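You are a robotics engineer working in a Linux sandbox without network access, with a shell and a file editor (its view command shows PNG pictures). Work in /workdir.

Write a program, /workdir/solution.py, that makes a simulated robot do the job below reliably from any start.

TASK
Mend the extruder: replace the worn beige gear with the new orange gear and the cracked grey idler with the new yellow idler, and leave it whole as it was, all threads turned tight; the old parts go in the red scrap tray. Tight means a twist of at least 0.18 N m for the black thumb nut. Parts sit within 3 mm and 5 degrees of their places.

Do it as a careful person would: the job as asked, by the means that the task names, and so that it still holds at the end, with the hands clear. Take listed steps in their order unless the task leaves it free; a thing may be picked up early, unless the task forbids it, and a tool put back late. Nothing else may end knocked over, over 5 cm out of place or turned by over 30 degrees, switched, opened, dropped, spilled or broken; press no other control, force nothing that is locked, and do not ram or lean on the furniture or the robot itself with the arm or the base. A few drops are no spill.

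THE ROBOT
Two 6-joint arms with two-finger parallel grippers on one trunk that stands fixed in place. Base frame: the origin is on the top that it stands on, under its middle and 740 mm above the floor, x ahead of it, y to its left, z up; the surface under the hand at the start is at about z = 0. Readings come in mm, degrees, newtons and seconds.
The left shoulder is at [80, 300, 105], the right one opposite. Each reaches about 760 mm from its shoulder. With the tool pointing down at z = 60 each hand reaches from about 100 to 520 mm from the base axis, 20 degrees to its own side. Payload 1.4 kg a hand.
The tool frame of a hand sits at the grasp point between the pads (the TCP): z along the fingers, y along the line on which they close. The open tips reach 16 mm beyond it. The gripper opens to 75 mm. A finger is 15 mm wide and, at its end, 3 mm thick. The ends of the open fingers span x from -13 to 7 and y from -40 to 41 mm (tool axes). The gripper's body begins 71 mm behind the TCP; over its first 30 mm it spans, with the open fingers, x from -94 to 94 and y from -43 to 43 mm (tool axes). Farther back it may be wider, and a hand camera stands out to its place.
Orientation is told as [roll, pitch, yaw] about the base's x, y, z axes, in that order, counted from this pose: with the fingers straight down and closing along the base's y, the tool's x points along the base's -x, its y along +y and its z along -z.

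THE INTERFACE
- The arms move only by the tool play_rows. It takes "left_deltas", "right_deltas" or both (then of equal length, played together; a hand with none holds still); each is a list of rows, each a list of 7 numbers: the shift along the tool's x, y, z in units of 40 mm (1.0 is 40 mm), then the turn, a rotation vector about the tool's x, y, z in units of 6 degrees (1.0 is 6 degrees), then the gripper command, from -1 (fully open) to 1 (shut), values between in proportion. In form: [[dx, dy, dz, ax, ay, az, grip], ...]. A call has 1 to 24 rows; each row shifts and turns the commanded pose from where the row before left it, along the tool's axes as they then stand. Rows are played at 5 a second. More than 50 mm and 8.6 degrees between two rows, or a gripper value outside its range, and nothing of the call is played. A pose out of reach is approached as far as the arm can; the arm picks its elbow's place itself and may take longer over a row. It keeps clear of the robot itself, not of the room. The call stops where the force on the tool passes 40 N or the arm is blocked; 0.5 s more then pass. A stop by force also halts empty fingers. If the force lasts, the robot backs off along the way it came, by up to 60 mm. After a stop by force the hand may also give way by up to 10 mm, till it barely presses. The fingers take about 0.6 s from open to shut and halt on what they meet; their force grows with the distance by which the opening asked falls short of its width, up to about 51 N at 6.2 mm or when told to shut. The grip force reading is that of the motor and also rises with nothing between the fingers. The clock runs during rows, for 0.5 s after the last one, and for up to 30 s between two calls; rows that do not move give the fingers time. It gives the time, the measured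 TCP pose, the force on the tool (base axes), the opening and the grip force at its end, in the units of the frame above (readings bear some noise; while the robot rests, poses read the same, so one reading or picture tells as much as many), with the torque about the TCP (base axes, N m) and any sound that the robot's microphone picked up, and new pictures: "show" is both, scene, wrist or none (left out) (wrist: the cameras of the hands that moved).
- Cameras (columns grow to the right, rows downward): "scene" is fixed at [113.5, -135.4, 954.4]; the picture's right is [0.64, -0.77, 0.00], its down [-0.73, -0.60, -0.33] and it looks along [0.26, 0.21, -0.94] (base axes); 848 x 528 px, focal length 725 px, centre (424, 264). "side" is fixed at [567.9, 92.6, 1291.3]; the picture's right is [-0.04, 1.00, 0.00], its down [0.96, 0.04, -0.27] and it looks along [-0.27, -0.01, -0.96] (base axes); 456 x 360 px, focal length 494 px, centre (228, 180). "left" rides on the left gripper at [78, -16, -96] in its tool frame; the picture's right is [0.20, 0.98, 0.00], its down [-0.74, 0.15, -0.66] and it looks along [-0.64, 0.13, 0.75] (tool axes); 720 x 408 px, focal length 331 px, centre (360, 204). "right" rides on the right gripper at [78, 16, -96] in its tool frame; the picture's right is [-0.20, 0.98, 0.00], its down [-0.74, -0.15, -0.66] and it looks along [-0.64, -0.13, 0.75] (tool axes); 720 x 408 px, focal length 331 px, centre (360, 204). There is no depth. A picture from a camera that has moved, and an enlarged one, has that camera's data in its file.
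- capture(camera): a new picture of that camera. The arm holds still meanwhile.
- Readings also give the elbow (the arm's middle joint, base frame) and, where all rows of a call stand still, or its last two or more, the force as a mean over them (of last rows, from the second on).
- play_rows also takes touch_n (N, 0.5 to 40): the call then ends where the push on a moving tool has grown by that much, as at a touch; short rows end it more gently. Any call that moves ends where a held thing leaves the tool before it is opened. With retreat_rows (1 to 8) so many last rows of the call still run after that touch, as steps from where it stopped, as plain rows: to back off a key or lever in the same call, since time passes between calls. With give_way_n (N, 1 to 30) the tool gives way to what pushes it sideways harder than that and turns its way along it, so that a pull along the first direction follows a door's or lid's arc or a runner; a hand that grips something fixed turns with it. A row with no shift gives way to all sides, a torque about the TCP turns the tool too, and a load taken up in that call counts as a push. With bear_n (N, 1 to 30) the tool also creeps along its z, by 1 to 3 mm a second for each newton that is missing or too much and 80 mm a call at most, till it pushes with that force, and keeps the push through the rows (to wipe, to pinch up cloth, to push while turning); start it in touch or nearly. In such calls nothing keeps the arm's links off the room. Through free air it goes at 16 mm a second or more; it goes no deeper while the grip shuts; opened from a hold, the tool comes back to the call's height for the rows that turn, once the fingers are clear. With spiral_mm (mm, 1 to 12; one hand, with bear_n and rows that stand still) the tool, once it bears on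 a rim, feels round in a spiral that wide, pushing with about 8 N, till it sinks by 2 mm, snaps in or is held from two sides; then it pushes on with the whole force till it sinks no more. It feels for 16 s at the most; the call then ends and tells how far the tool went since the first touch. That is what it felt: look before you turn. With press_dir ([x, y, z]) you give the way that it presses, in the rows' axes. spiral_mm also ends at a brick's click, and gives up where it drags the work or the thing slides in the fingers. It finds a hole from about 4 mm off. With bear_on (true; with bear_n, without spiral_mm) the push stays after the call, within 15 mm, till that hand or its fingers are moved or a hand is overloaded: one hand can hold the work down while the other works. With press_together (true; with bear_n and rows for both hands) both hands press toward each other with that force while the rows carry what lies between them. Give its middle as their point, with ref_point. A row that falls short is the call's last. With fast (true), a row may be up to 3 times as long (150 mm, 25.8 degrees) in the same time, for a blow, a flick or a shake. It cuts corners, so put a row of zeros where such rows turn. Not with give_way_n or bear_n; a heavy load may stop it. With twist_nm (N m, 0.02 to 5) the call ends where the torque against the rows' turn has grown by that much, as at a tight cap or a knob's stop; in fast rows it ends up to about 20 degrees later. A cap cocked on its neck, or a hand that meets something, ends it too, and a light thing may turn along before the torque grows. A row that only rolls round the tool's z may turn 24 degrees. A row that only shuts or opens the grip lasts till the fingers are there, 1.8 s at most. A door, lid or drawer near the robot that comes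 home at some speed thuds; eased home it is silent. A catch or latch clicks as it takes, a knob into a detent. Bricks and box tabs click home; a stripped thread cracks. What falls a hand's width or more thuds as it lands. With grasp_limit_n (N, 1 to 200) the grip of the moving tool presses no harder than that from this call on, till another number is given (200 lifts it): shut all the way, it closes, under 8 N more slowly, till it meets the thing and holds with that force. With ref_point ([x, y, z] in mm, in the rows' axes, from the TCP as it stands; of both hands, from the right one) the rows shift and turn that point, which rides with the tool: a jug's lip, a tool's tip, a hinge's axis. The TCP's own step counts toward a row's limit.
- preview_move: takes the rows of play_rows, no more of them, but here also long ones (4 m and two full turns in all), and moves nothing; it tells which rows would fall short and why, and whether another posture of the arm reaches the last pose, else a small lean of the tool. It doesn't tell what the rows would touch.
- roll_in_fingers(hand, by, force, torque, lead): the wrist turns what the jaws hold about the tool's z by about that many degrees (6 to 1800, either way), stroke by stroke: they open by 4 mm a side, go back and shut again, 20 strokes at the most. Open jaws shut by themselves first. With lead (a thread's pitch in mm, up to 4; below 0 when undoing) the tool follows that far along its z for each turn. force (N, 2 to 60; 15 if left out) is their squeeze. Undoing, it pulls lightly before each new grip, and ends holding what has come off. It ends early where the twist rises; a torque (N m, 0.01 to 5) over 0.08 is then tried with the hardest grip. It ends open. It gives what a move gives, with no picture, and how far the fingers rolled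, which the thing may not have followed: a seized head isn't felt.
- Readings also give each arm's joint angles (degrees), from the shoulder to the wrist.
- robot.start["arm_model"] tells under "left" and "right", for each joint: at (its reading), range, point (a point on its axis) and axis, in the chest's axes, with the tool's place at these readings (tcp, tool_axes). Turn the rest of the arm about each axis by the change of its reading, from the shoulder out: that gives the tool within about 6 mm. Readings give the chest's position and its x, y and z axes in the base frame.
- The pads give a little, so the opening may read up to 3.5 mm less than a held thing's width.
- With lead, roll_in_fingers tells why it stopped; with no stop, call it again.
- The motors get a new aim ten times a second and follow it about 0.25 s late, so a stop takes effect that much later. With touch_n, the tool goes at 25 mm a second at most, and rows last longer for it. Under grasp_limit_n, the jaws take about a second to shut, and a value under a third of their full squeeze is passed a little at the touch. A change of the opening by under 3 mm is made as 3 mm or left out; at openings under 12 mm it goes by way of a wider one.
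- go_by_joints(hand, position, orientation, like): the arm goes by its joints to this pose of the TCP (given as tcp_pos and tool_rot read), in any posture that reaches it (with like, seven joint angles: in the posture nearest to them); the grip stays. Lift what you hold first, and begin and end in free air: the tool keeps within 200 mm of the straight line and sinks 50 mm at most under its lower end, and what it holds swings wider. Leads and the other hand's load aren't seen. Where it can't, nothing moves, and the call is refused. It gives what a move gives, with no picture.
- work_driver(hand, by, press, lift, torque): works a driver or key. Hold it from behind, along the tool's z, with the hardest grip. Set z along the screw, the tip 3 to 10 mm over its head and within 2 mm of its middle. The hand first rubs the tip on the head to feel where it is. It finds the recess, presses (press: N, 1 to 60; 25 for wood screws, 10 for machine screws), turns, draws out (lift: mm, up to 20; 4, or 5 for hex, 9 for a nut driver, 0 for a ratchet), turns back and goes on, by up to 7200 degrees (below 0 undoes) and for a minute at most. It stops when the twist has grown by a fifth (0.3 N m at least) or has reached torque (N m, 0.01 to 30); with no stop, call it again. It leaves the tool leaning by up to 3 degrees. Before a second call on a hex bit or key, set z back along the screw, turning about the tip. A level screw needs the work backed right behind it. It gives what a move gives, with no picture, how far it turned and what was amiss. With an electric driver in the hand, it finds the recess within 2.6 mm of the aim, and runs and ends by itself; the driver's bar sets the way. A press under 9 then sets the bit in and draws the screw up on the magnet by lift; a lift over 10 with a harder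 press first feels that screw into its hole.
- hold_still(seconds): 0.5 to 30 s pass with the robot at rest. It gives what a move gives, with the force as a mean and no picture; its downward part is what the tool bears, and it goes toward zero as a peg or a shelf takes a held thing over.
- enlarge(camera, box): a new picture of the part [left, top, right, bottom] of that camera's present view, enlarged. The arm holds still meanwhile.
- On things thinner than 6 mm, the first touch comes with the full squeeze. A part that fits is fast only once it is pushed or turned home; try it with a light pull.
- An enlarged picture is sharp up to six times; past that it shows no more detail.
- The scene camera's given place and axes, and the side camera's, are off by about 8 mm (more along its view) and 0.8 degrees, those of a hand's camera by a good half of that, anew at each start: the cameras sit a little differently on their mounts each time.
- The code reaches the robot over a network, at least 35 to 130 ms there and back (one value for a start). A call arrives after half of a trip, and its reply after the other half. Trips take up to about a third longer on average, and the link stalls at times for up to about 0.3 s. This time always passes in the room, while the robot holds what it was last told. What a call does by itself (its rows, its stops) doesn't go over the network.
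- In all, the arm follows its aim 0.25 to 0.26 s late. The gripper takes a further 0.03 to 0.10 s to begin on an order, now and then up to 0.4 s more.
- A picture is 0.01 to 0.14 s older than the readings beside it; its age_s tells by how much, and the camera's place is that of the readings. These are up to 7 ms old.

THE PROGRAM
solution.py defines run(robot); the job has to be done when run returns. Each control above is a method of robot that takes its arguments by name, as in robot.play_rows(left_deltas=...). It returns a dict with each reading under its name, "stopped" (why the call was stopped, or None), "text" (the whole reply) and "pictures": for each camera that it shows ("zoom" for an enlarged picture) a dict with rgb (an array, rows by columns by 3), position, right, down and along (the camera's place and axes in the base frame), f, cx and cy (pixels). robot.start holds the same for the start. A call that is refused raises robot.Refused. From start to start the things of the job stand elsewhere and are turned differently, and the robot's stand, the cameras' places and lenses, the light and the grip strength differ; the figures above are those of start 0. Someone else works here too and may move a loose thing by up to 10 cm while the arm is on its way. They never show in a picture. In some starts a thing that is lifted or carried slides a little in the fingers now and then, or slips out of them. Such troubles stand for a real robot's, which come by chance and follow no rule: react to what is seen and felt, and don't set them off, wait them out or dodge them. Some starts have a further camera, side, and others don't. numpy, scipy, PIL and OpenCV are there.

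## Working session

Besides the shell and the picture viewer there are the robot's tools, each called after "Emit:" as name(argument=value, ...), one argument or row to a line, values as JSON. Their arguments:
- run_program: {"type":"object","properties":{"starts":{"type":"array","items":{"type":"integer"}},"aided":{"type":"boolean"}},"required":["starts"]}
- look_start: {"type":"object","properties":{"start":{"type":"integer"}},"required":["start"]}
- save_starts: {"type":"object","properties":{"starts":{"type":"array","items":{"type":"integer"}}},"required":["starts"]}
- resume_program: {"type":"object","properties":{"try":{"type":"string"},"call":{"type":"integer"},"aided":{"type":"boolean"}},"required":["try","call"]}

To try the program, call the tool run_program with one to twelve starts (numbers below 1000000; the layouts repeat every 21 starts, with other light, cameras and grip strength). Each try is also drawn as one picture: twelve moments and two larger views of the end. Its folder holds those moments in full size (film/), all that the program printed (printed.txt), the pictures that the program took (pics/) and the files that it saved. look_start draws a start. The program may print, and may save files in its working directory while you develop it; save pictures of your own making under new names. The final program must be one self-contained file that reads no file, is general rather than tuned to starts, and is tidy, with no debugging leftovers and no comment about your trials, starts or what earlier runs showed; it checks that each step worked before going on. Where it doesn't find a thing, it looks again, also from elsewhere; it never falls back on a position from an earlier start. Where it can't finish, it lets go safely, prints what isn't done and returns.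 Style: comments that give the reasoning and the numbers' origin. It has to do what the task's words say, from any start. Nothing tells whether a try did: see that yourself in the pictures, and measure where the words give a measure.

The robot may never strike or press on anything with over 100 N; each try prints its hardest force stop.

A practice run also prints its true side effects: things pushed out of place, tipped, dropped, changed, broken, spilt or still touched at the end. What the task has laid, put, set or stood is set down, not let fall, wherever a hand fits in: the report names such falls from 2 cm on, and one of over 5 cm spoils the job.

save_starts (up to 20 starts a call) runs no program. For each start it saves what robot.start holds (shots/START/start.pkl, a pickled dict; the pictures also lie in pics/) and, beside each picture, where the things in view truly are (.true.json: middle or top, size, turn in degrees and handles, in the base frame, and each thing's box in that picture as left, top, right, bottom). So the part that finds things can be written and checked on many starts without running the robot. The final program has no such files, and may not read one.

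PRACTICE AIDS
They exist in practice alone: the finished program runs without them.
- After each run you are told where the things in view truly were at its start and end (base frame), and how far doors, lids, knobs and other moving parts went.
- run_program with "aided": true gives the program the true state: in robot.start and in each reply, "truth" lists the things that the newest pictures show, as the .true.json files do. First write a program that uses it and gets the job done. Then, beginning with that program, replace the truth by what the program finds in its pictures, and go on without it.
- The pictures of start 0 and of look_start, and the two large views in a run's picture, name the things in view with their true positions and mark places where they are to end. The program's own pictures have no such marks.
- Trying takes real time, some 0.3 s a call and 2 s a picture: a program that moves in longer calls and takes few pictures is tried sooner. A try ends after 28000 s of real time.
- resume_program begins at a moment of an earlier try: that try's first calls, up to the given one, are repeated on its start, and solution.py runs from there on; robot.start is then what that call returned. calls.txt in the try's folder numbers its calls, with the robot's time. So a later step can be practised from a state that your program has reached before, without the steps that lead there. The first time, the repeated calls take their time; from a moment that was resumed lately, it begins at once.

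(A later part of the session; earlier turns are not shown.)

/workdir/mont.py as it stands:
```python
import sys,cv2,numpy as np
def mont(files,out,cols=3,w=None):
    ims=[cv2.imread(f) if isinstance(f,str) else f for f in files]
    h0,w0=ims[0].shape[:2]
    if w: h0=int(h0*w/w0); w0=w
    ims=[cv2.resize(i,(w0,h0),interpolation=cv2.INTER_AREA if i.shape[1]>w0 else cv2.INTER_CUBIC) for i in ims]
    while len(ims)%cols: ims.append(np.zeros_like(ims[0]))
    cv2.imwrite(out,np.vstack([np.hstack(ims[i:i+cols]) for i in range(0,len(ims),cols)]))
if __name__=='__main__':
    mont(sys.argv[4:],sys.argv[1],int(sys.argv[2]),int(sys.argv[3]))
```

```bash
cd /workdir && cat src/bench.py src/parts.py
```

```text
from arm import *  # DEV


# ------------------------------------------------------------------------------------------------
# What is where on the bench, as the hand's camera finds it
# ------------------------------------------------------------------------------------------------

def grasp(y, tips, yaw, x=0.0):
    """The tool in a part's axes, pointing down, with the fingertips (16 mm past the TCP) at that height."""
    return pose((x, y, tips + 16)) @ spin(yaw) @ pose(R=DOWN)


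class Part:
    """seat: its place in the extruder. entry: how far over the seat it meets the stud or the pins.
    grasps: (tool pose, width held, cost). A round part may lie and be held at any yaw."""

    def __init__(self, name, solids, colour, seat=(0, 0, 0), entry=0, grasps=(), is_round=False):
        self.name, self.solids, self.colour, self.shape = name, solids, colour, Shape((solids, (0, 0, 0)))
        self.seat, self.entry, self.grasps, self.is_round = pose(seat), entry, grasps, is_round
        self.radius = np.linalg.norm((self.shape.points - self.shape.middle)[:, :2], axis=1).max()
        self.toothed = None   # a finer shape, for enlarged pictures
        self.pose = None      # where it was last seen lying loose
        self.astray = False   # it is on the extruder, but has to come off again


def gear(name, colour):
    part = Part(name, gear_solids(colour), colour, (0, 0, 55), 46, [(grasp(0, 12.5, -90), 20, 0)], True)
    part.toothed = Shape((toothed_solids(colour), (0, 0, 0)))
    return part


def idler(name, colour):
    # By its ends the fingers stay clear of the gear's hub, and a push goes evenly onto both pins.
    grasps = [(grasp(0, 3, -90), 66, 0), (grasp(0, 3, 90), 66, 1)]
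    grasps += [(grasp(0, 3, yaw, x), 16, 4) for yaw, x in ((0, 17), (180, -17))]
    return Part(name, idler_solids(colour), colour, (0, 30, 67), 25, grasps)


class Look:
    """Views from one place, with the camera's pose and the hand as it stands in them."""

    def __init__(self, view, q, opening):
        self.views, self.q, self.hand = [view], q.copy(), hand_shape(opening)


class Bench:
    CELL, CORNER, CELLS = 5.0, np.array([-100.0, -350.0]), (180, 240)   # the map of the table
    PIVOT = np.array([0.0, 0.0, 75.0])   # the extruder's pose matters most round its shaft

    def __init__(self, robot, arm):
        self.robot, self.arm = robot, arm
        picture = robot.start['pictures']['left']
        axes = Rotation.from_matrix(np.array([picture[k] for k in ('right', 'down', 'along')]).T)
        self.mount = inv(tool_reading(robot.start)) @ pose(picture['position'], axes.as_matrix())
        self.mat = 110 * MAT_COLOUR
        self.nut = Part('thumb nut', NUT, BLACK, (0, 0, 88), 13, [(grasp(0, 3, -90), 25.4, 0)], True)
        self.cover = Part('cover', COVER, TEAL, (0, 0, 80), 21,
                          [(grasp(9, 1.5, -90), 28, 0), (grasp(-12, 1.5, 90), 28, 2)])
        self.old_gear, self.new_gear = gear('old gear', BEIGE), gear('new gear', ORANGE)
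        self.old_idler, self.new_idler = idler('old idler', GREY), idler('new idler', YELLOW)
        self.tray = Part('scrap tray', TRAY, RED)
        self.parts = [self.nut, self.cover, self.old_gear, self.new_gear, self.old_idler, self.new_idler]
        self.old = [self.old_idler, self.old_gear]
        self.whole = [self.new_gear, self.new_idler, self.cover, self.nut]
        self.stack = [self.old_gear, self.old_idler, self.cover, self.nut]   # what sits on the extruder
        self.held, self.in_hand = None, None
        self.extruder, self.doubt = None, None
        self.room = self.leaflets = None

    # --- taking pictures

    def look(self, close_on=None):
        """A picture, and an enlarged one round the given points of the room."""
        view = View(self.robot.capture(camera='left')['pictures']['left'], self.mat)
        self.mat = view.mat
        look = Look(view, self.arm.q, self.arm.opening)
        if close_on is not None:
            uv = view.project(apply(inv(self.camera(look)), close_on))
            size = view.size * np.clip((1.25 * np.ptp(uv, axis=0) / view.size).max(), 0.33, 0.6)
            corner = np.clip((uv.min(0) + uv.max(0) - size) / 2, 0, view.size - size)
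            box = [int(v) for v in (*corner, *(corner + size))]
            look.views.append(View(self.robot.enlarge(camera='left', box=box)['pictures']['zoom'], self.mat))
        keep(self, look)  # DEV
        return look

    def camera(self, look):
        return self.arm.tool_at(look.q) @ self.mount

    def assembly(self, but=None):
        return Shape((FRAME, (0, 0, 0)), *[(part.solids, part.seat[:3, 3]) for part in self.stack if part is not but])

    def others(self, look, but):
        """What may stand before or behind the thing `but`, in the camera's axes."""
        scene = [(look.hand, inv(self.mount))]
        if self.held and self.held is not but:
            scene.append((self.held.shape, inv(self.mount) @ self.in_hand))
        if but is not None and self.extruder is not None:
            scene.append((self.assembly(but), inv(self.camera(look)) @ self.extruder))
        return scene

    def fit(self, look, part, guess, spread):
        """Fits a part, or with None the extruder. Poses are in the room's axes."""
        shape, camera = part.shape if part else self.assembly(), self.camera(look)
        others = self.others(look, part)
        sights = [(view, shape, others) for view in look.views]
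        if part and part.toothed and len(sights) > 1:
            sights[1] = (look.views[1], part.toothed, others)
            fits = [Fit(sights, inv(camera) @ guess @ spin(phase * TOOTH / 4), [*spread[:5], TOOTH / 6])
                    for phase in (0, -1, 1, 2)]
            fit = max(fits, key=lambda f: f.quality)
        else:
            fit = Fit(sights, inv(camera) @ guess, spread, None if part else self.PIVOT)
        fit.match, fit.area = colour_match(look.views[0], shape, fit.pose, part.colour if part else TEAL, others)
        shown(look, part, shape, fit, others)  # DEV
        fit.pose = camera @ fit.pose
        return fit

    # --- calibration

    def calibrate_camera(self):
        """The camera sits up to 9 mm off its told place; the open fingers show where it is."""
        look = self.look()
        fit = Fit([(look.views[0], look.hand, [])], inv(self.mount), [5, 4, 5, 0.25, 0.25, 0.25], self.mount[:3, 3])
        say('mount', nudge_between(inv(self.mount), fit.pose, self.mount[:3, 3]), fit.quality)  # DEV
        if fit.quality > 0.6:
            self.mount = inv(fit.pose)
        return fit.quality > 0.6

    def learn(self, look, fit):
        """The extruder is screwed down level, so each sight of it tells of the joints' errors (Kalman filter)."""
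        seen = inv(self.camera(look)) @ fit.pose
        if self.extruder is None:
            self.extruder = levelled(fit.pose)
            self.extruder[2, 3] = 0
            self.doubt = np.diag(np.array([1, 2, 2, 2, 2, 2, 0.7, 0.7, 40, 40, 2, 0.2, 0.2, 15]) ** 2)

        def expected(x):
            camera = self.arm.tool_at(look.q, self.arm.error + x[:8]) @ self.mount
            return nudge_between(seen, inv(camera) @ nudged(self.extruder, x[8:]), self.PIVOT)

        x = np.zeros(14)
        for _ in range(2):
            miss = expected(x)
            J = np.array([expected(x + 0.01 * e) - miss for e in np.eye(14)]).T * 100
            # Besides the picture's noise there is about 0.25 degrees of play in each joint.
            noise = np.linalg.inv(fit.information + 1e-3 * np.eye(6)) + 0.25 ** 2 * J[:, :6] @ J[:, :6].T
            noise += np.diag([0.7, 0.7, 0.7, 0.3, 0.3, 0.3]) ** 2
            gain = self.doubt @ J.T @ np.linalg.inv(J @ self.doubt @ J.T + noise)
            x = gain @ (J @ x - miss)
        say('  learn', expected(np.zeros(14)), '->', self.arm.error + x[:8], self.extruder[:3, 3])  # DEV
        self.arm.error += x[:8]
        self.extruder = nudged(self.extruder, x[8:])
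        self.doubt = (np.eye(14) - gain @ J) @ self.doubt
        return self.camera(look) @ seen

    def see_extruder(self, look, spread=(3, 3, 3, 0.8, 0.8, 0.8)):
        """The extruder's pose as it shows from here, which is what counts for a move from here."""
        for widen in (1, 3):
            fit = self.fit(look, None, self.extruder, widen * np.array(spread))
            if fit.quality > 0.4 and fit.samples > 80:
                return self.learn(look, fit)
        return None

    def see_seated(self, look, part, extruder):
        """A part's pose on the stud or the pins, which leave it free to stay high; None if it isn't there."""
        fits = [self.fit(look, part, extruder @ raised(part.seat, height), [0.5, 0.5, 2, 1, 1, 0.01 if part.is_round else 1])
                for height in (0, 4, 8)]
        fit = max(fits, key=lambda f: f.quality)
        return fit.pose if fit.quality > 0.45 and (fit.match > 0.5 or part.colour in (GREY, BEIGE)) else None

    def is_bare(self, look, centre, radius):
        """Is all that shows of this round patch of the table bare mat, lit or in shadow?"""
        grid = np.stack(np.meshgrid(*[np.linspace(-1, 1, 15)] * 2, [0]), -1).reshape(-1, 3)
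        p = apply(inv(self.camera(look)), centre + radius * grid[np.linalg.norm(grid, axis=1) <= 1])
        p = p[look.views[0].holds(look.views[0].project(p))]
        p = p[np.isinf(first_hit(self.others(look, None), p / p[:, 2:], 4.0)[0])]
        return np.isin(look.views[0].colour_at(look.views[0].project(p)), (MAT, BLACK), invert=True).sum() < 12

    # --- finding things

    def blobs(self, look, colour):
        view = look.views[0]
        mask = cv2.morphologyEx((view.colours == colour).astype(np.uint8), cv2.MORPH_OPEN, np.ones((3, 3)))
        count, labels = cv2.connectedComponents(cv2.dilate(mask, np.ones((7, 7))))
        for k in range(1, count):
            uv = np.argwhere((labels == k) & (mask > 0))[:, ::-1]
            if len(uv) > 60:
                yield uv

    def overlap(self, look, shape, T, colour, blob):
        """How well a pose (in the camera) covers a blob, and the pixels from its middle to the blob's."""
        view = look.views[0]
        uv = np.r_[np.clip(view.project(apply(T, shape.points)), 0, view.size - 1), blob]
        grid = np.stack(np.meshgrid(*np.linspace(uv.min(0), uv.max(0), 26).T), -1).reshape(-1, 2)
        grid = grid[np.isinf(first_hit([(look.hand, inv(self.mount))], view.rays(grid), 1.0)[0])]
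        expected, found = first_hit([(shape, T)], view.rays(grid))[1] == colour, view.colour_at(grid) == colour
        if not expected.any() or not found.any():
            return 0.0, np.zeros(2)
        return (expected & found).sum() / (expected | found).sum(), grid[found].mean(0) - grid[expected].mean(0)

    def detect(self, look, part, near=None):
        """The best match for a part (None: the extruder) anywhere in the picture: (score, fit) or None."""
        view, camera, found = look.views[0], self.camera(look), []
        shape, colour = (part.shape, part.colour) if part else (self.assembly(), TEAL)
        height = shape.middle[2] + 4 if part else 60
        extent = np.ptp(shape.points, axis=0)

        def on_table(uv):
            ray = camera[:3, :3] @ view.rays(uv)
            return camera[:3, 3] + ray * (height - camera[2, 3]) / min(ray[2], -0.05)

        for blob in self.blobs(look, colour):
            middle = on_table(blob.mean(0))
            area = len(blob) * (apply(inv(camera), middle)[2] / view.f) ** 2
            if not 0.15 < area / (extent[0] * extent[1]) < 2.5 or np.linalg.norm(middle - self.arm.chain.base) > 620:
                continue
            if near is not None and np.linalg.norm((middle - near)[:2]) > 160:
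                continue
            guesses = []
            for yaw in [0] if part and part.is_round else range(0, 360, 15):
                T = pose(middle) @ spin(yaw) @ pose(-np.r_[shape.middle[:2], height - (4 if part else 0)])
                T[:3, 3] += on_table(blob.mean(0) + self.overlap(look, shape, inv(camera) @ T, colour, blob)[1]) - middle
                guesses.append((self.overlap(look, shape, inv(camera) @ T, colour, blob)[0], T))
            tilt = 12 if part else 3
            for cover, T in sorted(guesses, key=lambda g: -g[0])[:4]:
                if cover > 0.3:
                    fit = self.fit(look, part, T, [7, 7, 10, tilt, tilt, 8])
                    cover = self.overlap(look, shape, inv(camera) @ fit.pose, colour, blob)[0]
                    found.append((fit.quality * cover * min(1, fit.area * area / len(blob) / (0.35 * extent[0] * extent[1])), fit))
        return max(found, key=lambda f: f[0], default=(0, None))

    # --- the map

    def draw_map(self, looks):
        """From the survey: how far each spot is from anything but bare mat, and from the leaflets."""
        cells = np.stack(np.meshgrid(*map(np.arange, self.CELLS), indexing='ij'), -1) * self.CELL + self.CORNER
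        cells = np.dstack([cells, 0 * cells[..., 0]]).reshape(-1, 3)
        votes, paper = np.zeros(len(cells)), np.zeros(self.CELLS, np.uint8)
        for look in looks:
            view, p = look.views[0], apply(inv(self.camera(look)), cells)
            shows = view.holds(view.project(p)) & (p[:, 2] > 50)
            shows[shows] = np.isinf(first_hit(self.others(look, None), p[shows] / p[shows, 2:], 3.0)[0])
            colour = np.where(shows, view.colour_at(view.project(p)), -1)
            votes += np.where(colour == MAT, 1.5, np.where(shows, -1, 0))
            # Paper is a pale patch that, with its drawings filled in, is larger than any pale thing that lies flat.
            pale = np.isin(colour, (WHITE, BEIGE)).reshape(self.CELLS).astype(np.uint8)
            bare = np.isin(colour, (MAT, WOOD, RED)).reshape(self.CELLS)
            pale = cv2.morphologyEx(pale, cv2.MORPH_CLOSE, np.ones((25, 25))) * ~bare
            pale = cv2.morphologyEx(cv2.morphologyEx(pale, cv2.MORPH_CLOSE, np.ones((3, 3))), cv2.MORPH_OPEN, np.ones((7, 7)))
            count, labels, stats, _ = cv2.connectedComponentsWithStats(pale)
            paper |= np.isin(labels, [k for k in range(1, count) if stats[k, 4] * self.CELL ** 2 > 35000])

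        def distance(mask):
            return cv2.distanceTransform(mask.astype(np.uint8), cv2.DIST_L2, 5) * self.CELL

        self.room = distance(cv2.medianBlur((votes.reshape(self.CELLS) > 0).astype(np.uint8), 3))
        self.leaflets = distance(paper == 0) - distance(paper)

    def from_map(self, table, points):
        i, j = np.clip(np.round((points[:, :2] - self.CORNER) / self.CELL).astype(int), 0, np.array(self.CELLS) - 1).T
        return table[i, j]
from see import *  # DEV


# ------------------------------------------------------------------------------------------------
# The things of the job, measured from pictures. The extruder's origin is on the table under its
# shaft, with y toward the idler's pins. A loose part has these axes too, and its origin on its
# underside.
# ------------------------------------------------------------------------------------------------

def both(make):
    return [make(side) for side in (-1, 1)]


FRAME = [box(GREY, (-50, 50), (-78, 58), (0, 5), 0.5, step=4),
         *[cylinder(BLACK, x, y, 4.25, (5, 7), weight=0.6) for x in (-43, 43) for y in (-70.5, 50.5)],
         *[box(METAL, (-36, 36), y, (5, 44), 1, 0.4, 4) for y in ((38, 46), (-68, -60))],
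         box(METAL, (-21, 21), (-56, -14), (10, 44), weight=0),                     # motor
         box(TEAL, (-38, 38), (-70, 48), (44, 54), 2, step=3),                      # deck
         cylinder(METAL, 0, -35, 11, (55, 65), weight=0),                           # pinion
         cylinder(TEAL, 0, -54, 5, (54, 80), weight=0.5),                           # post
         *both(lambda side: cylinder(TEAL, 24 * side, 30, 6, (54, 67), weight=0.5)),
         *both(lambda side: cylinder(METAL, 24 * side, 30, 3, (67, 92), 0.8)),      # pins
         cylinder(METAL, 0, 0, 4, (54, 80)), cylinder(METAL, 0, 0, 3, (80, 101), 0.5)]

TRAY = [box(RED, (-84, 84), (-49, 49), (0, 24), 2, step=5)]
TRAY_WALLS = Shape(([*both(lambda side: box(RED, sorted((78 * side, 84 * side)), (-49, 49), (0, 24))),
                     *both(lambda side: box(RED, (-84, 84), sorted((43 * side, 49 * side)), (0, 24)))], (0, 0, 0)))
TRAY_FLOOR = 4.0


TOOTH = 360 / 34   # degrees from one of the gear's teeth to the next
HUB = [cylinder(METAL, 0, 0, 9.9, (10.6, 24)), hole(0, 0, 4.2, 24)]


def gear_solids(colour):
    """As it looks from afar, where the teeth blur into a rim."""
    return [cylinder(colour, 0, 0, 26, (2, 10.6)), *HUB]


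def toothed_solids(colour):
    tooth = [[(23.5, -1.5, z), (27, -0.53, z), (27, 0.53, z), (23.5, 1.5, z)] for z in (2, 10.6)]
    teeth = [prism(colour, *apply(spin(k * TOOTH), tooth), step=1.5, sides=False) for k in range(34)]
    return [cylinder(colour, 0, 0, 24, (2, 10.6), weight=0), *HUB, *teeth]


def idler_solids(colour):
    return [box(colour, (-33, 33), (-8, 8), (0, 13), 1.2, step=2),
            box(colour, (-4.3, 4.3), (-13.7, -7), (10.5, 13), 0.4, step=1.5),       # the roller's tab
            cylinder(METAL, 0, -10, 8, (3, 10), weight=0.7), hole(0, -10, 2.4, 13),
            *both(lambda side: hole(24 * side, 0, 3.5, 13))]


COVER = [box(TEAL, (-14, 14), (-60, 20), (0, 8), 1, step=2), box(TEAL, (-32, 32), (20, 40), (0, 8), 1, step=2),
         hole(0, 0, 3.8, 8), *both(lambda side: hole(24 * side, 30, 3.8, 8))]

NUT = [cylinder(BLACK, 0, 0, 12.7, (4, 13)), cylinder(BLACK, 0, 0, 7, (0, 4), weight=0.3), hole(0, 0, 3, 13, 0.5)]

# A finger's outline in the tool's axes: z, how far it reaches back along x, and its thickness.
FINGER = [(16, -6.7, 2.3), (13, -9.7, 3.0), (4, -19.1, 4.7), (-6, -27.2, 6.15), (-18, -37.1, 10.1),
          (-30, -46.7, 15.3), (-42, -82, 20.2), (-52, -95, 24.3)]


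def hand_shape(opening):
    solids = [box(BLACK, (-97, 7), (-62, 62), (-110, -54), weight=0, step=12)]
    for side in (-1, 1):
        levels = [oblong((back, 6.2), side * (opening / 2 + np.array([0.04 * (16 - z), thick])), z)
                  for z, back, thick in FINGER]
        solids += [prism(BLACK, low, high, step=1.5, ends=high is levels[0])
                   for high, low in zip(levels, levels[1:])]
    return Shape((solids, (0, 0, 0)))
```

```bash
cd /workdir && cat src/geo.py src/shapes.py src/see.py src/dbg.py src/head.py build.py lg.sh
```

```text
import cv2
import numpy as np
from scipy.spatial.transform import Rotation

# ------------------------------------------------------------------------------------------------
# Poses: 4 x 4 matrices, in mm and degrees throughout
# ------------------------------------------------------------------------------------------------

X, Y, Z = np.eye(3)
DOWN = np.diag([-1.0, 1.0, -1.0])   # the tool's axes at roll = pitch = yaw = 0


def rotvec(v):
    return cv2.Rodrigues(np.radians(np.asarray(v, float)))[0]


def turn_of(T):
    return Rotation.from_matrix(T[:3, :3]).as_rotvec(degrees=True)


def pose(p=(0, 0, 0), R=np.eye(3)):
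    T = np.eye(4)
    T[:3, :3], T[:3, 3] = R, p
    return T


def spin(yaw):
    return pose(R=rotvec(yaw * Z))


def inv(T):
    return pose(-T[:3, :3].T @ T[:3, 3], T[:3, :3].T)


def apply(T, p):
    return np.asarray(p, float) @ T[:3, :3].T + T[:3, 3]


def unit(v):
    return v / np.maximum(np.linalg.norm(v, axis=-1, keepdims=True), 1e-9)


def nudged(T, x, pivot=np.zeros(3)):
    """T shifted by x[:3] and turned by x[3:] about the pivot, all in T's own axes."""
    return T @ pose(pivot + x[:3], rotvec(x[3:])) @ pose(-pivot)


def nudge_between(A, B, pivot=np.zeros(3)):
    D = inv(A) @ B
    return np.r_[apply(D, pivot) - pivot, turn_of(D)]


def raised(T, height):
    return pose(height * Z) @ T


def tilt_of(T):
    return np.degrees(np.arccos(np.clip(T[2, 2], -1, 1)))


def yaw_of(T):
    return np.degrees(np.arctan2(T[1, 0] - T[0, 1], T[0, 0] + T[1, 1]))


def levelled(T):
    return pose(T[:3, 3]) @ spin(yaw_of(T))
from geo import *  # DEV


# ------------------------------------------------------------------------------------------------
# Shapes: things are built of convex solids, which tell what they hide and where their edges are
# ------------------------------------------------------------------------------------------------

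METAL, MAT, WOOD, TEAL, ORANGE, YELLOW, RED, BEIGE, BLACK, GREY, WHITE = range(11)


class Solid:
    """Bounding planes, and edge samples as (point, direction, one face's normal, the other's)."""

    def __init__(self, colour, normals, offsets, edges, bevel=0.0, weight=1.0, barrel=None):
        self.colour, self.bevel, self.weight, self.barrel = colour, bevel, weight, barrel
        self.normals, self.offsets = np.array(normals, float), np.array(offsets, float)
        self.edges = np.concatenate(edges)


def line(p, q, face, other, step, trim):
    length = max(np.linalg.norm(q - p) - 2 * trim, 0.0)
    n = int(round(length / step))
    along = (np.arange(n)[:, None] + 0.5) / max(n, 1) - 0.5
    rest = [np.tile(v, (n, 1)) for v in (unit(q - p), face, other)]
    return np.stack([(p + q) / 2 + along * length * unit(q - p)] + rest, axis=1)


def prism(colour, low, high, bevel=0.0, weight=1.0, step=2.5, ends=True, sides=True):
    """The solid between two level outlines with the same number of corners."""
    low, high = np.array(low, float), np.array(high, float)
    middle, n = (low.mean(0) + high.mean(0)) / 2, len(low)
    walls = unit(np.cross(np.roll(low, -1, 0) - low, high - low))
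    walls *= np.sign((walls * (low - middle)).sum(1))[:, None]
    edges = [np.zeros((0, 4, 3))]
    for k in range(n):
        if sides:
            edges.append(line(low[k], high[k], walls[k - 1], walls[k], step, bevel))
        if ends:
            edges.append(line(low[k], low[(k + 1) % n], walls[k], -Z, step, bevel))
            edges.append(line(high[k], high[(k + 1) % n], walls[k], Z, step, bevel))
    offsets = np.r_[(walls * low).sum(1), high[0, 2], -low[0, 2]]
    return Solid(colour, np.r_[walls, [Z, -Z]], offsets, edges, bevel, weight)


def oblong(x, y, z):
    return [(x[0], y[0], z), (x[1], y[0], z), (x[1], y[1], z), (x[0], y[1], z)]


def box(colour, x, y, z, bevel=0.0, weight=1.0, step=2.5):
    return prism(colour, oblong(x, y, z[0]), oblong(x, y, z[1]), bevel, weight, step)


def ring(x, y, r, z, n, face):
    a = (np.arange(n) + 0.5) * 2 * np.pi / n
    out = np.c_[np.cos(a), np.sin(a), 0 * a]
    return np.stack([[x, y, z] + r * out, np.cross(Z, out), np.tile(face * Z, (n, 1)), out], axis=1)


def cylinder(colour, x, y, r, z, bevel=0.0, weight=1.0):
    n, out = int(np.clip(4 * r, 14, 60)), ring(0, 0, 1, 0, 16, 1)[:, 0]
    return Solid(colour, np.r_[out, [Z, -Z]], np.r_[out[:, :2] @ [x, y] + r, z[1], -z[0]],
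                 [ring(x, y, r, z[1], n, 1), ring(x, y, r, z[0], n, -1)], bevel, weight,
                 (x, y, r, z[0] + bevel, z[1] - bevel))


def hole(x, y, r, z, weight=1.0):
    """The upper rim of a hole. Its two planes enclose nothing, so it hides nothing."""
    rim = ring(x, y, r, z, 16, 1)
    rim[:, 3] = 0.02 * rim[:, 3] - Z
    return Solid(METAL, [Z, -Z], [-9, -9], [rim], weight=weight)


class Shape:
    """Solids gathered into arrays. Each piece is (solids, where their origin lies)."""

    def __init__(self, *pieces):
        placed = [(s, np.array(at, float)) for solids, at in pieces for s in solids]
        self.colour, self.bevel, self.weight = (
            np.array([getattr(s, name) for s, _ in placed]) for name in ('colour', 'bevel', 'weight'))
        self.normals = np.concatenate([s.normals for s, _ in placed])
        self.offsets = np.concatenate([s.offsets + s.normals @ at for s, at in placed])
        self.starts = np.cumsum([0] + [len(s.offsets) for s, _ in placed[:-1]])
        self.edges = np.concatenate([s.edges + np.outer([1, 0, 0, 0], at) for s, at in placed])
        self.owner = np.concatenate([np.full(len(s.edges), k) for k, (s, _) in enumerate(placed)])
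        self.barrels = [(k, s.barrel + np.r_[at[:2], 0, at[2], at[2]])
                        for k, (s, at) in enumerate(placed) if s.barrel]
        self.points = self.edges[:, 0]
        self.middle = (self.points.min(0) + self.points.max(0)) / 2

    def depths(self, T, rays, grow=0.0):
        """For each ray from the camera and each solid, the depth at which it enters (or inf)."""
        rate = (rays @ T[:3, :3] @ self.normals.T + 1e-9).astype(np.float32)
        t = (self.offsets + grow - self.normals @ inv(T)[:3, 3]).astype(np.float32) / rate
        enter = np.maximum.reduceat(np.where(rate < 0, t, 0), self.starts, axis=1)
        leave = np.minimum.reduceat(np.where(rate > 0, t, np.inf), self.starts, axis=1)
        return np.where(enter < leave, enter, np.inf)

    def distance(self, points):
        """How far points lie outside the shape, at the least; negative inside."""
        beyond = points @ self.normals.T - self.offsets
        return np.maximum.reduceat(beyond, self.starts, axis=1).min(axis=1)

    def outline(self, eye):
        """The edges that face the eye: points, outward directions, is it a silhouette, solid."""
        p, along, a, b = self.edges.transpose(1, 0, 2)
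        bevel = self.bevel[self.owner, None]
        p = p - bevel * (a + b)
        ray = unit(p - eye)
        sees_a, sees_b = (ray * a).sum(1) < 0, (ray * b).sum(1) < 0
        out = unit(np.cross(along, ray))
        out *= np.where((out * (a + b)).sum(1) < 0, -1, 1)[:, None]
        rim = sees_a != sees_b
        p = p + bevel * np.where(rim[:, None], out, unit(a + b))
        rows = [np.c_[p, out, rim, self.owner][sees_a | sees_b]]
        for k, (x, y, r, z0, z1) in self.barrels:
            to, z = eye[:2] - [x, y], np.arange(z0 + 1.5, z1 - 1, 2.0)
            half = np.arccos(min(1.0, r / np.hypot(*to)))
            for angle in np.arctan2(to[1], to[0]) + np.array([half, -half]):
                out = np.tile([np.cos(angle), np.sin(angle), 0], (len(z), 1))
                rows.append(np.c_[out[:, :2] * r + [x, y], z, out, z * 0 + 1, z * 0 + k])
        rows = np.concatenate(rows)
        rows = rows[self.weight[rows[:, 7].astype(int)] > 0]
        return rows[:, :3], rows[:, 3:6], rows[:, 6] > 0, rows[:, 7].astype(int)
from shapes import *  # DEV


# ------------------------------------------------------------------------------------------------
# Seeing: colours in a picture, and fitting a shape's edges to it
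# ------------------------------------------------------------------------------------------------

MAT_COLOUR = np.array([0.74, 1.0, 1.32])   # the blue mat under neutral light; it sets the white balance


def hue_saturation(rgb):
    hsv = cv2.cvtColor(np.ascontiguousarray(rgb, np.float32), cv2.COLOR_RGB2HSV)
    return hsv[..., 0], hsv[..., 1], hsv[..., 2]


def colours_of(rgb, white):
    """A colour class for each pixel of a picture that is scaled so that the mat's green is 1."""
    h, s, v = hue_saturation(rgb)
    r, g, b = rgb.transpose(2, 0, 1)
    rules = [(ORANGE, (h > 11) & (h < 34) & (r > 1.45 * g) & (s > 0.52) & (v > 0.45)),
             (YELLOW, (h > 33) & (h < 75) & (g > 1.9 * b) & (v > 0.45)),
             (RED, ((h <= 11) | (h > 340)) & (s > 0.35) & (v > 0.55)),
             (MAT, (h > 201) & (h < 228) & (s > 0.28) & (v > 0.7)),
             (TEAL, (h > 145) & (h < 200) & (s > 0.13) & (v > 0.3)),
             (BLACK, v < 0.6),
             (WOOD, (h > 25) & (h < 60) & (s > 0.38)),
             (BEIGE, (h > 20) & (h < 65) & (s > 0.17)),
             (WHITE, v > white)]
    return np.select([mask for _, mask in rules], [c for c, _ in rules], GREY).astype(np.uint8)


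class View:
    """A picture of the hand's camera. `mat` is the mat's colour as last seen, in case none shows."""

    def __init__(self, picture, mat):
        self.rgb = np.asarray(picture['rgb']).astype(np.float32)
        self.f, self.centre = float(picture['f']), np.array([picture['cx'], picture['cy']]) - 0.5
        self.size = np.array(self.rgb.shape[1::-1])
        smooth = cv2.GaussianBlur(self.rgb, (0, 0), 0.8)
        h, s, v = hue_saturation(smooth)
        blue = (h > 198) & (h < 235) & (s > 0.33) & (v > 50)
        self.mat = np.median(smooth[blue], axis=0) if blue.mean() > 0.06 else mat
        self.colours = colours_of(smooth * MAT_COLOUR / self.mat, min(1.5, 235 / self.mat[1]))

    def project(self, p):
        return self.centre + self.f * p[..., :2] / np.maximum(p[..., 2:], 1.0)

    def rays(self, uv):
        uv = np.asarray(uv, float)
        return np.concatenate([(uv - self.centre) / self.f, np.ones(uv.shape[:-1] + (1,))], axis=-1)

    def holds(self, uv, margin=0):
        return ((uv >= margin) & (uv <= self.size - 1 - margin)).all(axis=-1)

    def colour_at(self, uv):
        u, v = np.moveaxis(np.clip(np.round(uv), 0, self.size - 1).astype(int), -1, 0)
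        return self.colours[v, u]


def first_hit(scene, rays, grow=0.0):
    """Depth and colour of what each ray meets first in the scene: [(shape, pose in the camera)]."""
    depth, colour = np.full(len(rays), np.inf), np.full(len(rays), -1)
    for shape, T in scene:
        d = shape.depths(T, rays, grow)
        nearer = d.min(1) < depth
        depth[nearer], colour[nearer] = d.min(1)[nearer], shape.colour[d.argmin(1)][nearer]
    return depth, colour


def visible_edges(view, shape, T, others):
    """The shape's edge samples that the view shows, with their pixels, normals and backgrounds."""
    p, out, rim, owner = shape.outline(inv(T)[:3, 3])
    seen = apply(T, p)
    keep = view.holds(view.project(seen), 4) & (seen[:, 2] > 20)
    p, out, rim, owner, seen = (a[keep] for a in (p, out, rim, owner, seen))
    own = shape.depths(T, seen / seen[:, 2:], -0.3)
    own[np.arange(len(p)), owner] = np.inf
    # Other things count as 1 mm larger, so that their edges are not taken for this one's.
    keep = np.minimum(own.min(1), first_hit(others, seen / seen[:, 2:], 1.0)[0] + 3) > seen[:, 2] - 0.5
    p, out, rim, owner, seen = (a[keep] for a in (p, out, rim, owner, seen))
    uv = view.project(seen)
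    normal = unit(view.project(seen + 0.1 * out @ T[:3, :3].T) - uv)
    behind = first_hit([(shape, T)] + list(others), view.rays(uv + 3 * normal))[1]
    return p, uv, normal, rim, owner, behind


def edge_candidates(view, uv, normal, colour, contrasts, reach):
    """The four likeliest edges along each normal: their offsets in pixels and scores up to 1."""
    s = np.arange(-reach - 3, reach + 4)
    across = uv[:, None] + s[:, None] * normal[:, None]
    along = normal[:, None, ::-1] * [-1, 1]
    profile = sum(cv2.remap(view.rgb, (across + k * along).astype(np.float32), None, cv2.INTER_LINEAR,
                            borderMode=cv2.BORDER_REPLICATE) for k in (-2, -1, 0, 1, 2)) / 5
    slope = np.linalg.norm(profile[:, 3:-1] - profile[:, 1:-3], axis=2)
    before, here, after = slope[:, :-2], slope[:, 1:-1], slope[:, 2:]
    offset = s[3:-3] + np.clip(0.5 * (before - after) / np.minimum(before - 2 * here + after, -1e-6), -0.5, 0.5)
    # Strength by ratios, so that exposure doesn't matter; a change of tint counts more than one of shade.
    log = np.log(profile + 10)
    change = log[:, 5:-1] - log[:, 1:-5]
    shade = change.mean(2)
    strength = np.sqrt(0.5 * shade ** 2 + 3 * ((change - shade[..., None]) ** 2).sum(2))
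    score = np.clip((strength - 0.03) / 0.17, 0, 1) * ((here >= before) & (here > after))
    # A coloured solid must show its colour inside the edge, and lose it outside if the background differs.
    own = (view.colour_at(across) == colour[:, None]) * 0.5
    inside, outside = own[:, :-6] + own[:, 1:-5], own[:, 5:-1] + own[:, 6:]
    vivid = np.isin(colour, (TEAL, ORANGE, YELLOW, RED))
    score[vivid] *= 0.1 + 0.9 * inside[vivid]
    score[vivid & contrasts] *= 1 - 0.9 * outside[vivid & contrasts]
    dark = (colour == BLACK) & contrasts
    score[dark] *= np.where(shade[dark] > 0, 1, 0.2)
    best = np.argsort(-score * np.exp(-0.5 * (offset / reach) ** 2), axis=1)[:, :4]
    return np.take_along_axis(offset, best, 1), np.take_along_axis(score, best, 1)


class Fit:
    """The pose of a shape that best explains the edges in some views from one place of the camera.

    sights: [(view, shape, other things that may hide it)]; guess: its pose in the camera's axes;
    spread: the guess's standard deviations along and about the shape's axes, turning about pivot.
    Gives pose, quality (the share of its outline that the views bear out), the number of outline
    samples in view, and information (the inverse covariance, by the views alone).
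    """

    def __init__(self, sights, guess, spread, pivot=None):
        self.guess, self.spread = guess, np.array(spread, float)
        self.pivot = sights[0][1].middle if pivot is None else pivot
        self.pose, self.quality, self.samples, self.information = guess, 0.0, 0, np.zeros((6, 6))
        view, shape, _ = sights[0]
        doubt = self.spread[:2].max() + np.radians(self.spread[3:].max()) * 15
        reach = int(np.clip(2.5 * doubt * view.f / max(apply(guess, shape.middle)[2], 50), 6, 45))
        if self.improve(sights[:1], reach, 32):
            for reach, tries in ((8, 8), (4, 1), (3, 1)):
                self.improve(sights, reach, tries)

    def measure(self, view, shape, others, reach):
        p, uv, normal, rim, owner, behind = visible_edges(view, shape, self.pose, others)
        if not len(p):
            return np.zeros((0, 6)), np.zeros((0, 4)), np.zeros((0, 4)), np.zeros(0)
        colour = shape.colour[owner]
        contrasts = rim & (behind != colour)
        offset, score = edge_candidates(view, uv, normal, colour, contrasts, reach)
        seen = apply(self.pose, p)
        pull = np.c_[normal, -(normal * seen[:, :2]).sum(1) / seen[:, 2]] * view.f / seen[:, 2:]
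        pull = pull @ self.pose[:3, :3]
        weight = shape.weight[owner] * np.where(contrasts, 1, np.where(rim, 0.5, 0.25))
        return np.c_[pull, np.radians(np.cross(p - self.pivot, pull))], offset, score, weight

    def improve(self, sights, reach, tries):
        """Anneals several starting poses toward the edges within reach, and keeps the best."""
        J, offset, score, weight = (np.concatenate(a) for a in zip(*(self.measure(*s, reach) for s in sights)))
        if len(J) < 12:
            return False
        prior, home = np.diag(self.spread ** -2), nudge_between(self.pose, self.guess, self.pivot)
        scatter = np.linalg.inv(prior + J.T @ J / len(J) * (4 / reach) ** 2)
        x = np.random.default_rng(0).multivariate_normal(np.zeros(6), 2 * scatter, tries)
        x[0] = 0
        squares = (J[:, :, None] * J[:, None]).reshape(-1, 36)
        for sigma in np.geomspace(reach / 3, max(0.8, reach / 16), 8):
            near = score * np.exp(-0.5 * ((offset - (x @ J.T)[..., None]) / sigma) ** 2)
            total = near.sum(2)
            # Neighbouring samples share their errors, so each counts as twice as noisy as it looks.
            w = weight * total / (total + 0.15) / (2 * sigma) ** 2
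            information = (w @ squares).reshape(-1, 6, 6)
            pulled = (w * (near * offset).sum(2) / (total + 1e-9)) @ J + prior @ home
            x = np.linalg.solve(information + prior, pulled[..., None])[..., 0]
        merit = 0.3 * np.log1p(total / 0.3) @ weight - 0.5 * (((x - home) / self.spread) ** 2).sum(1)
        best = merit.argmax()
        close = np.abs(offset - (J @ x[best])[:, None]) < 1.5
        self.quality = (score * close).max(1) @ weight / weight.sum()
        self.pose, self.samples = nudged(self.pose, x[best], self.pivot), len(J)
        self.information = information[best]
        return True


def colour_match(view, shape, T, colour, others):
    """Share of the shape's visible area of this colour that has it in the view, and that area in px."""
    uv = view.project(apply(T, shape.points))
    low, high = np.maximum(uv.min(0), 0), np.minimum(uv.max(0), view.size - 1)
    if (high - low).min() < 4:
        return 0.0, 0.0
    grid = np.stack(np.meshgrid(*np.linspace(low, high, 28).T), -1).reshape(-1, 2)
    depth, expected = first_hit([(shape, T)], view.rays(grid), -0.5)
    grid = grid[(expected == colour) & (depth < first_hit(others, view.rays(grid), 0.5)[0])]
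    if len(grid) < 8:
        return 0.0, 0.0
    return (view.colour_at(grid) == colour).mean(), len(grid) * np.prod(high - low) / 27 ** 2
import pickle, time
np.set_printoptions(suppress=True,precision=2,linewidth=200)
_LOG=open('log.txt','w'); _N=[0]; QUIET=[False]
def _f(a): return f'{a:.2f}' if isinstance(a,(float,np.floating)) else str(a)
def say(*a):
    print(*map(_f,a),file=_LOG,flush=True)
def extra(reply):
    return ' | '.join(l for l in reply['text'].split('\n') if l and not l.startswith(('time','left_','right_','chest','left j','right j','truth','picture')))[:700]
def keep(bench,look):
    _N[0]+=1; look.n=_N[0]
    say('LOOK',look.n,'t',bench.arm.reply.get('time'),'tcp',bench.arm.tool[:3,3])
    pickle.dump(dict(views=[(v.rgb.astype(np.uint8),v.f,v.centre,v.mat) for v in look.views],q=look.q,opening=bench.arm.opening,camera=bench.camera(look),mount=bench.mount,
        extruder=bench.extruder,stack=[p.name for p in bench.stack],held=bench.held and bench.held.name,in_hand=bench.in_hand,poses={p.name:p.pose for p in bench.parts},error=bench.arm.error.copy()),open(f'look{look.n:03d}.pkl','wb'))
def shown(look,part,shape,fit,others):
    if QUIET[0]: return
    say('  fit',getattr(look,'n',0),part.name if part else 'extruder',f'q {fit.quality:.2f} n {fit.samples} match {fit.match:.2f} area {fit.area:.0f}',nudge_between(fit.guess,fit.pose,fit.pivot))
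    best=look.__dict__.setdefault('best',{}); k=part.name if part else 'extruder'
    if k not in best or fit.quality>best[k][0]: best[k]=(fit.quality,fit.pose)
    pickle.dump(best,open(f'fits{getattr(look,"n",0):03d}.pkl','wb'))
import os, copy
class Counted:
    def __init__(s,robot,n): s.r=robot; s.n=n; s.start=robot.start; s.Refused=robot.Refused
    def __getattr__(s,name):
        f=getattr(s.r,name)
        def g(**k):
            r=f(**k); s.n+=1; return r
        return g
def checkpoint(job):
    n=job.robot.n; b=job.bench; a=job.arm
    names=lambda ps:[p.name for p in ps]
    d=dict(n=n,N=_N[0],job={k:v for k,v in job.__dict__.items() if isinstance(v,(int,float,bool,np.ndarray,tuple))},
           arm={k:v for k,v in a.__dict__.items() if k not in('robot','chain','reply')},reply={k:v for k,v in a.reply.items() if k!='pictures'},chain=a.chain.__dict__,
           bench={k:v for k,v in b.__dict__.items() if isinstance(v,(np.ndarray,type(None),int,float)) and k!='held'},
           stack=names(b.stack),held=b.held and b.held.name,parts={p.name:{k:v for k,v in p.__dict__.items() if k in('pose','astray','seat')} for p in b.parts+[b.tray]})
    pickle.dump(d,open(f'ck{n}.pkl','wb')); say('CHECKPOINT call',n,'t',a.reply.get('time'),'stack',d['stack'],'held',d['held'],'real',time.time()-_T0)
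_T0=time.time()
RESUME=None
MAXT=4
def restore(job):
    robot=job.robot; n=0
    if RESUME:
        d=pickle.load(open(RESUME,'rb')); n=d['n']; _N[0]=d['N']; b=job.bench
        job.__dict__.update(d['job']); job.arm.__dict__.update(d['arm']); job.arm.reply=d['reply']; b.__dict__.update(d['bench'])
        by={p.name:p for p in b.parts+[b.tray]}
        for k,v in d['parts'].items(): by[k].__dict__.update(v)
        b.stack=[by[k] for k in d['stack']]; b.held=d['held'] and by[d['held']]
    job.robot=job.arm.robot=job.bench.robot=Counted(robot,n)
    return job
_run=run
def run(robot):
    if RESUME:
        class P:
            start=pickle.load(open(os.path.dirname(RESUME)+'/start.pkl','rb')); Refused=robot.Refused
            def __getattr__(s,k): return getattr(robot,k)
        r=P()
    else: r=robot
    pickle.dump(dict(r.start),open('start.pkl','wb'))
    _run(r)
"""Mends the extruder with the left arm and its hand camera.

The thumb nut and the cover come off and are laid aside, the old idler and gear go in the scrap tray,
the new ones go on, and the cover and the nut go back. The arm's readings are some degrees off, so
each grasp and each fit is lined up by what the camera shows of the fingers, the part and its place.
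"""
import sys,re
final='final' in sys.argv
resume=[a for a in sys.argv[1:] if a.endswith('.pkl')]
out=[]
for n in ['head','geo','shapes','see','parts','arm','bench','job']+([] if final else ['dbg'])+[a for a in sys.argv[1:] if a!='final' and a not in resume]:
    for l in open(f'/workdir/src/{n}.py'):
        if l.rstrip().endswith('# DEV') and (final or l.startswith('from ')): continue
        if resume and l.startswith('RESUME=None'): l=f"RESUME='/workdir/runs/{resume[0]}'\n"
        out.append(l)
open('/workdir/solution.py','w').write(''.join(out))
#!/bin/bash
# lg.sh [run|-] [pattern] [width]
d=/workdir/runs/$1; [ "$1" = "-" ] && d=/workdir/runs/$(ls /workdir/runs | tail -1)
echo $d; grep -E "${2:-CHECK|TROUBLE|refused}" $d/log.txt | cut -c1-${3:-170}
```

```bash
cd /workdir; ls runs | tail -5; ./lg.sh 021_start1 "CHECK|TROUBLE|refused" 190; ./lg.sh 021_start2 "CHECK|TROUBLE|refused" 260; cat ov.py off.py
```

```text
018_start0
019_start0
020_start0
021_start1
021_start2
/workdir/runs/021_start1
CHECKPOINT call 35 t 56.60 stack ['old gear', 'old idler', 'cover', 'thumb nut'] held None real 38.56
CHECKPOINT call 115 t 216.90 stack ['old gear', 'old idler', 'cover'] held thumb nut real 183.19
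CHECKPOINT call 126 t 239.80 stack ['old gear', 'old idler', 'cover'] held None real 206.61
CHECKPOINT call 141 t 261.40 stack ['old gear', 'old idler'] held cover real 222.25
CHECKPOINT call 150 t 279.40 stack ['old gear', 'old idler'] held None real 238.71
CHECKPOINT call 165 t 302.10 stack ['old gear'] held old idler real 255.43
CHECKPOINT call 178 t 322.30 stack ['old gear'] held None real 274.45
CHECKPOINT call 193 t 346.10 stack [] held old gear real 290.09
CHECKPOINT call 206 t 366.30 stack [] held None real 306.46
CHECKPOINT call 231 t 402.10 stack [] held new gear real 327.80
CHECKPOINT call 254 t 434.80 stack ['new gear'] held None real 354.13
CHECKPOINT call 278 t 473.00 stack ['new gear'] held new idler real 375.02
CHECKPOINT call 309 t 520.50 stack ['new gear', 'new idler'] held None real 416.49
CHECKPOINT call 335 t 557.20 stack ['new gear', 'new idler'] held cover real 436.31
CHECKPOINT call 350 t 577.40 stack ['new gear', 'new idler', 'cover'] held None real 451.59
TROUBLE the thumb nut is not where it was
CHECKPOINT call 365 t 596.40 stack ['new gear', 'new idler', 'cover'] held None real 460.18
TROUBLE the thumb nut is not where it was
CHECKPOINT call 382 t 616.70 stack ['new gear', 'new idler', 'cover'] held None real 469.57
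TROUBLE the thumb nut is not where it was
CHECKPOINT call 399 t 636.40 stack ['new gear', 'new idler', 'cover'] held None real 478.56
TROUBLE the thumb nut is not where it was
CHECKPOINT call 416 t 656.10 stack ['new gear', 'new idler', 'cover'] held None real 487.84
TROUBLE the thumb nut is not where it was
/workdir/runs/021_start2
CHECKPOINT call 35 t 56.30 stack ['old gear', 'old idler', 'cover', 'thumb nut'] held None real 38.47
CHECKPOINT call 115 t 216.90 stack ['old gear', 'old idler', 'cover'] held thumb nut real 176.40
CHECKPOINT call 126 t 239.90 stack ['old gear', 'old idler', 'cover'] held None real 198.10
CHECKPOINT call 141 t 261.20 stack ['old gear', 'old idler'] held cover real 213.35
CHECKPOINT call 150 t 277.60 stack ['old gear', 'old idler'] held None real 227.52
CHECKPOINT call 165 t 300.50 stack ['old gear'] held old idler real 244.44
CHECKPOINT call 177 t 320.50 stack ['old gear'] held None real 262.86
CHECKPOINT call 193 t 345.90 stack [] held old gear real 278.56
CHECKPOINT call 206 t 366.70 stack [] held None real 295.39
CHECKPOINT call 231 t 404.20 stack [] held new gear real 317.03
CHECKPOINT call 253 t 434.50 stack ['new gear'] held None real 345.87
TROUBLE the arm was stopped (out of reach)
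CHECKPOINT call 264 t 454.00 stack ['new gear'] held None real 354.94
TROUBLE the arm was stopped (out of reach)
CHECKPOINT call 275 t 474.80 stack ['new gear'] held None real 364.97
TROUBLE the arm was stopped (out of reach)
CHECKPOINT call 286 t 495.60 stack ['new gear'] held None real 374.97
TROUBLE the arm was stopped (out of reach)
CHECKPOINT call 297 t 516.60 stack ['new gear'] held None real 384.55
TROUBLE the arm was stopped (out of reach)
from dev import *
import bench as B, arm as A
from bench import *
from mont import mont
for m in (A,B): m.say=lambda *a:None; m.shown=lambda *a:None
class R: pass
def mk():
    r=R(); r.start=pickle.load(open('/workdir/shots/0/start.pkl','rb')); return Bench(r,Arm(r))
def rd(run): return run if '/' in run else sorted(glob.glob(f'/workdir/runs/{run}*'))[-1]
def load(run,n,b=None):
    """bench restored to the state of that look"""
    d=pickle.load(open(f'{rd(run)}/look{n:03d}.pkl','rb')); b=b or mk()
    V=[View(dict(rgb=rgb,f=f,cx=c[0]+.5,cy=c[1]+.5),mat) for rgb,f,c,mat in d['views']]
    l=Look(V[0],d['q'],d['opening']); l.views=V; l.cam=d['camera']; b.camera=lambda look:look.cam
    P={p.name:p for p in b.parts}; b.mount=d['mount']; b.extruder=d['extruder']; b.stack=[P[k] for k in d['stack']]
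    b.held=P.get(d['held']); b.in_hand=d['in_hand']; b.arm.error=d['error']
    for k,v in d['poses'].items(): P[k].pose=v
    f=f'{rd(run)}/fits{n:03d}.pkl'; l.fits=pickle.load(open(f,'rb')) if os.path.exists(f) else {}
    return b,l
def overlay(b,l,plain=False):
    P={p.name:p for p in b.parts+[b.tray]}; out=[]
    for v in l.views:
        im=v.rgb[:,:,::-1].astype(np.uint8).copy()
        for k,(q,T) in ({} if plain else l.fits).items():
            p=P.get(k); draw(v,((p.toothed if v is not l.views[0] else None) or p.shape) if p else b.assembly(),T,b.others(l,p),im,(255,255,255) if p and k[:3]!='old' and len(l.fits)>1 else None)
        out.append(im)
    return out
if __name__=='__main__':
    ims=[]; run=sys.argv[1]; opt=[a for a in sys.argv[2:] if a[0]=='-']
    for a in sys.argv[2:]:
        if a[0]=='-': continue
        if 'start' in a: run=a; continue
        o=overlay(*load(run,int(a)),'-p' in opt); ims+=o[-1:] if '-z' in opt else o[:1] if '-w' in opt else o
    mont(ims,'/workdir/v/m1.png',2 if len(ims)<5 else 3,720 if len(ims)<5 else 600)
import sys,pickle,os
sys.path.insert(0,'/workdir'); os.chdir('/tmp')
import solution as S, numpy as np
from solution import *
def load(ck):
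    S.RESUME='/workdir/runs/'+ck
    class R:
        start=pickle.load(open(os.path.dirname(S.RESUME)+'/start.pkl','rb')); Refused=KeyError
    return S.restore(Job(R()))
def draw_map(b,name='/workdir/v/map.png'):
    im=np.zeros(b.CELLS+(3,),np.uint8); im[...,0]=np.clip(b.room*3,0,255); im[...,2]=(b.leaflets<0)*255; im[...,1]=(b.room>0)*60
    im=cv2.resize(im[::-1,::-1],None,fx=4,fy=4,interpolation=cv2.INTER_NEAREST)
    px=lambda p:(int((b.CELLS[1]-1-(p[1]-b.CORNER[1])/b.CELL)*4),int((b.CELLS[0]-1-(p[0]-b.CORNER[0])/b.CELL)*4))
    for sh,T in [(p.shape,p.pose) for p in b.parts+[b.tray] if p.pose is not None]+[(b.assembly(),b.extruder)]:
        for p in apply(T,sh.points): cv2.circle(im,px(p),0,(255,255,255))
    for p in ((0,0),(60,300)): cv2.circle(im,px(p),5,(0,255,0))
    cv2.imwrite(name,im)
```

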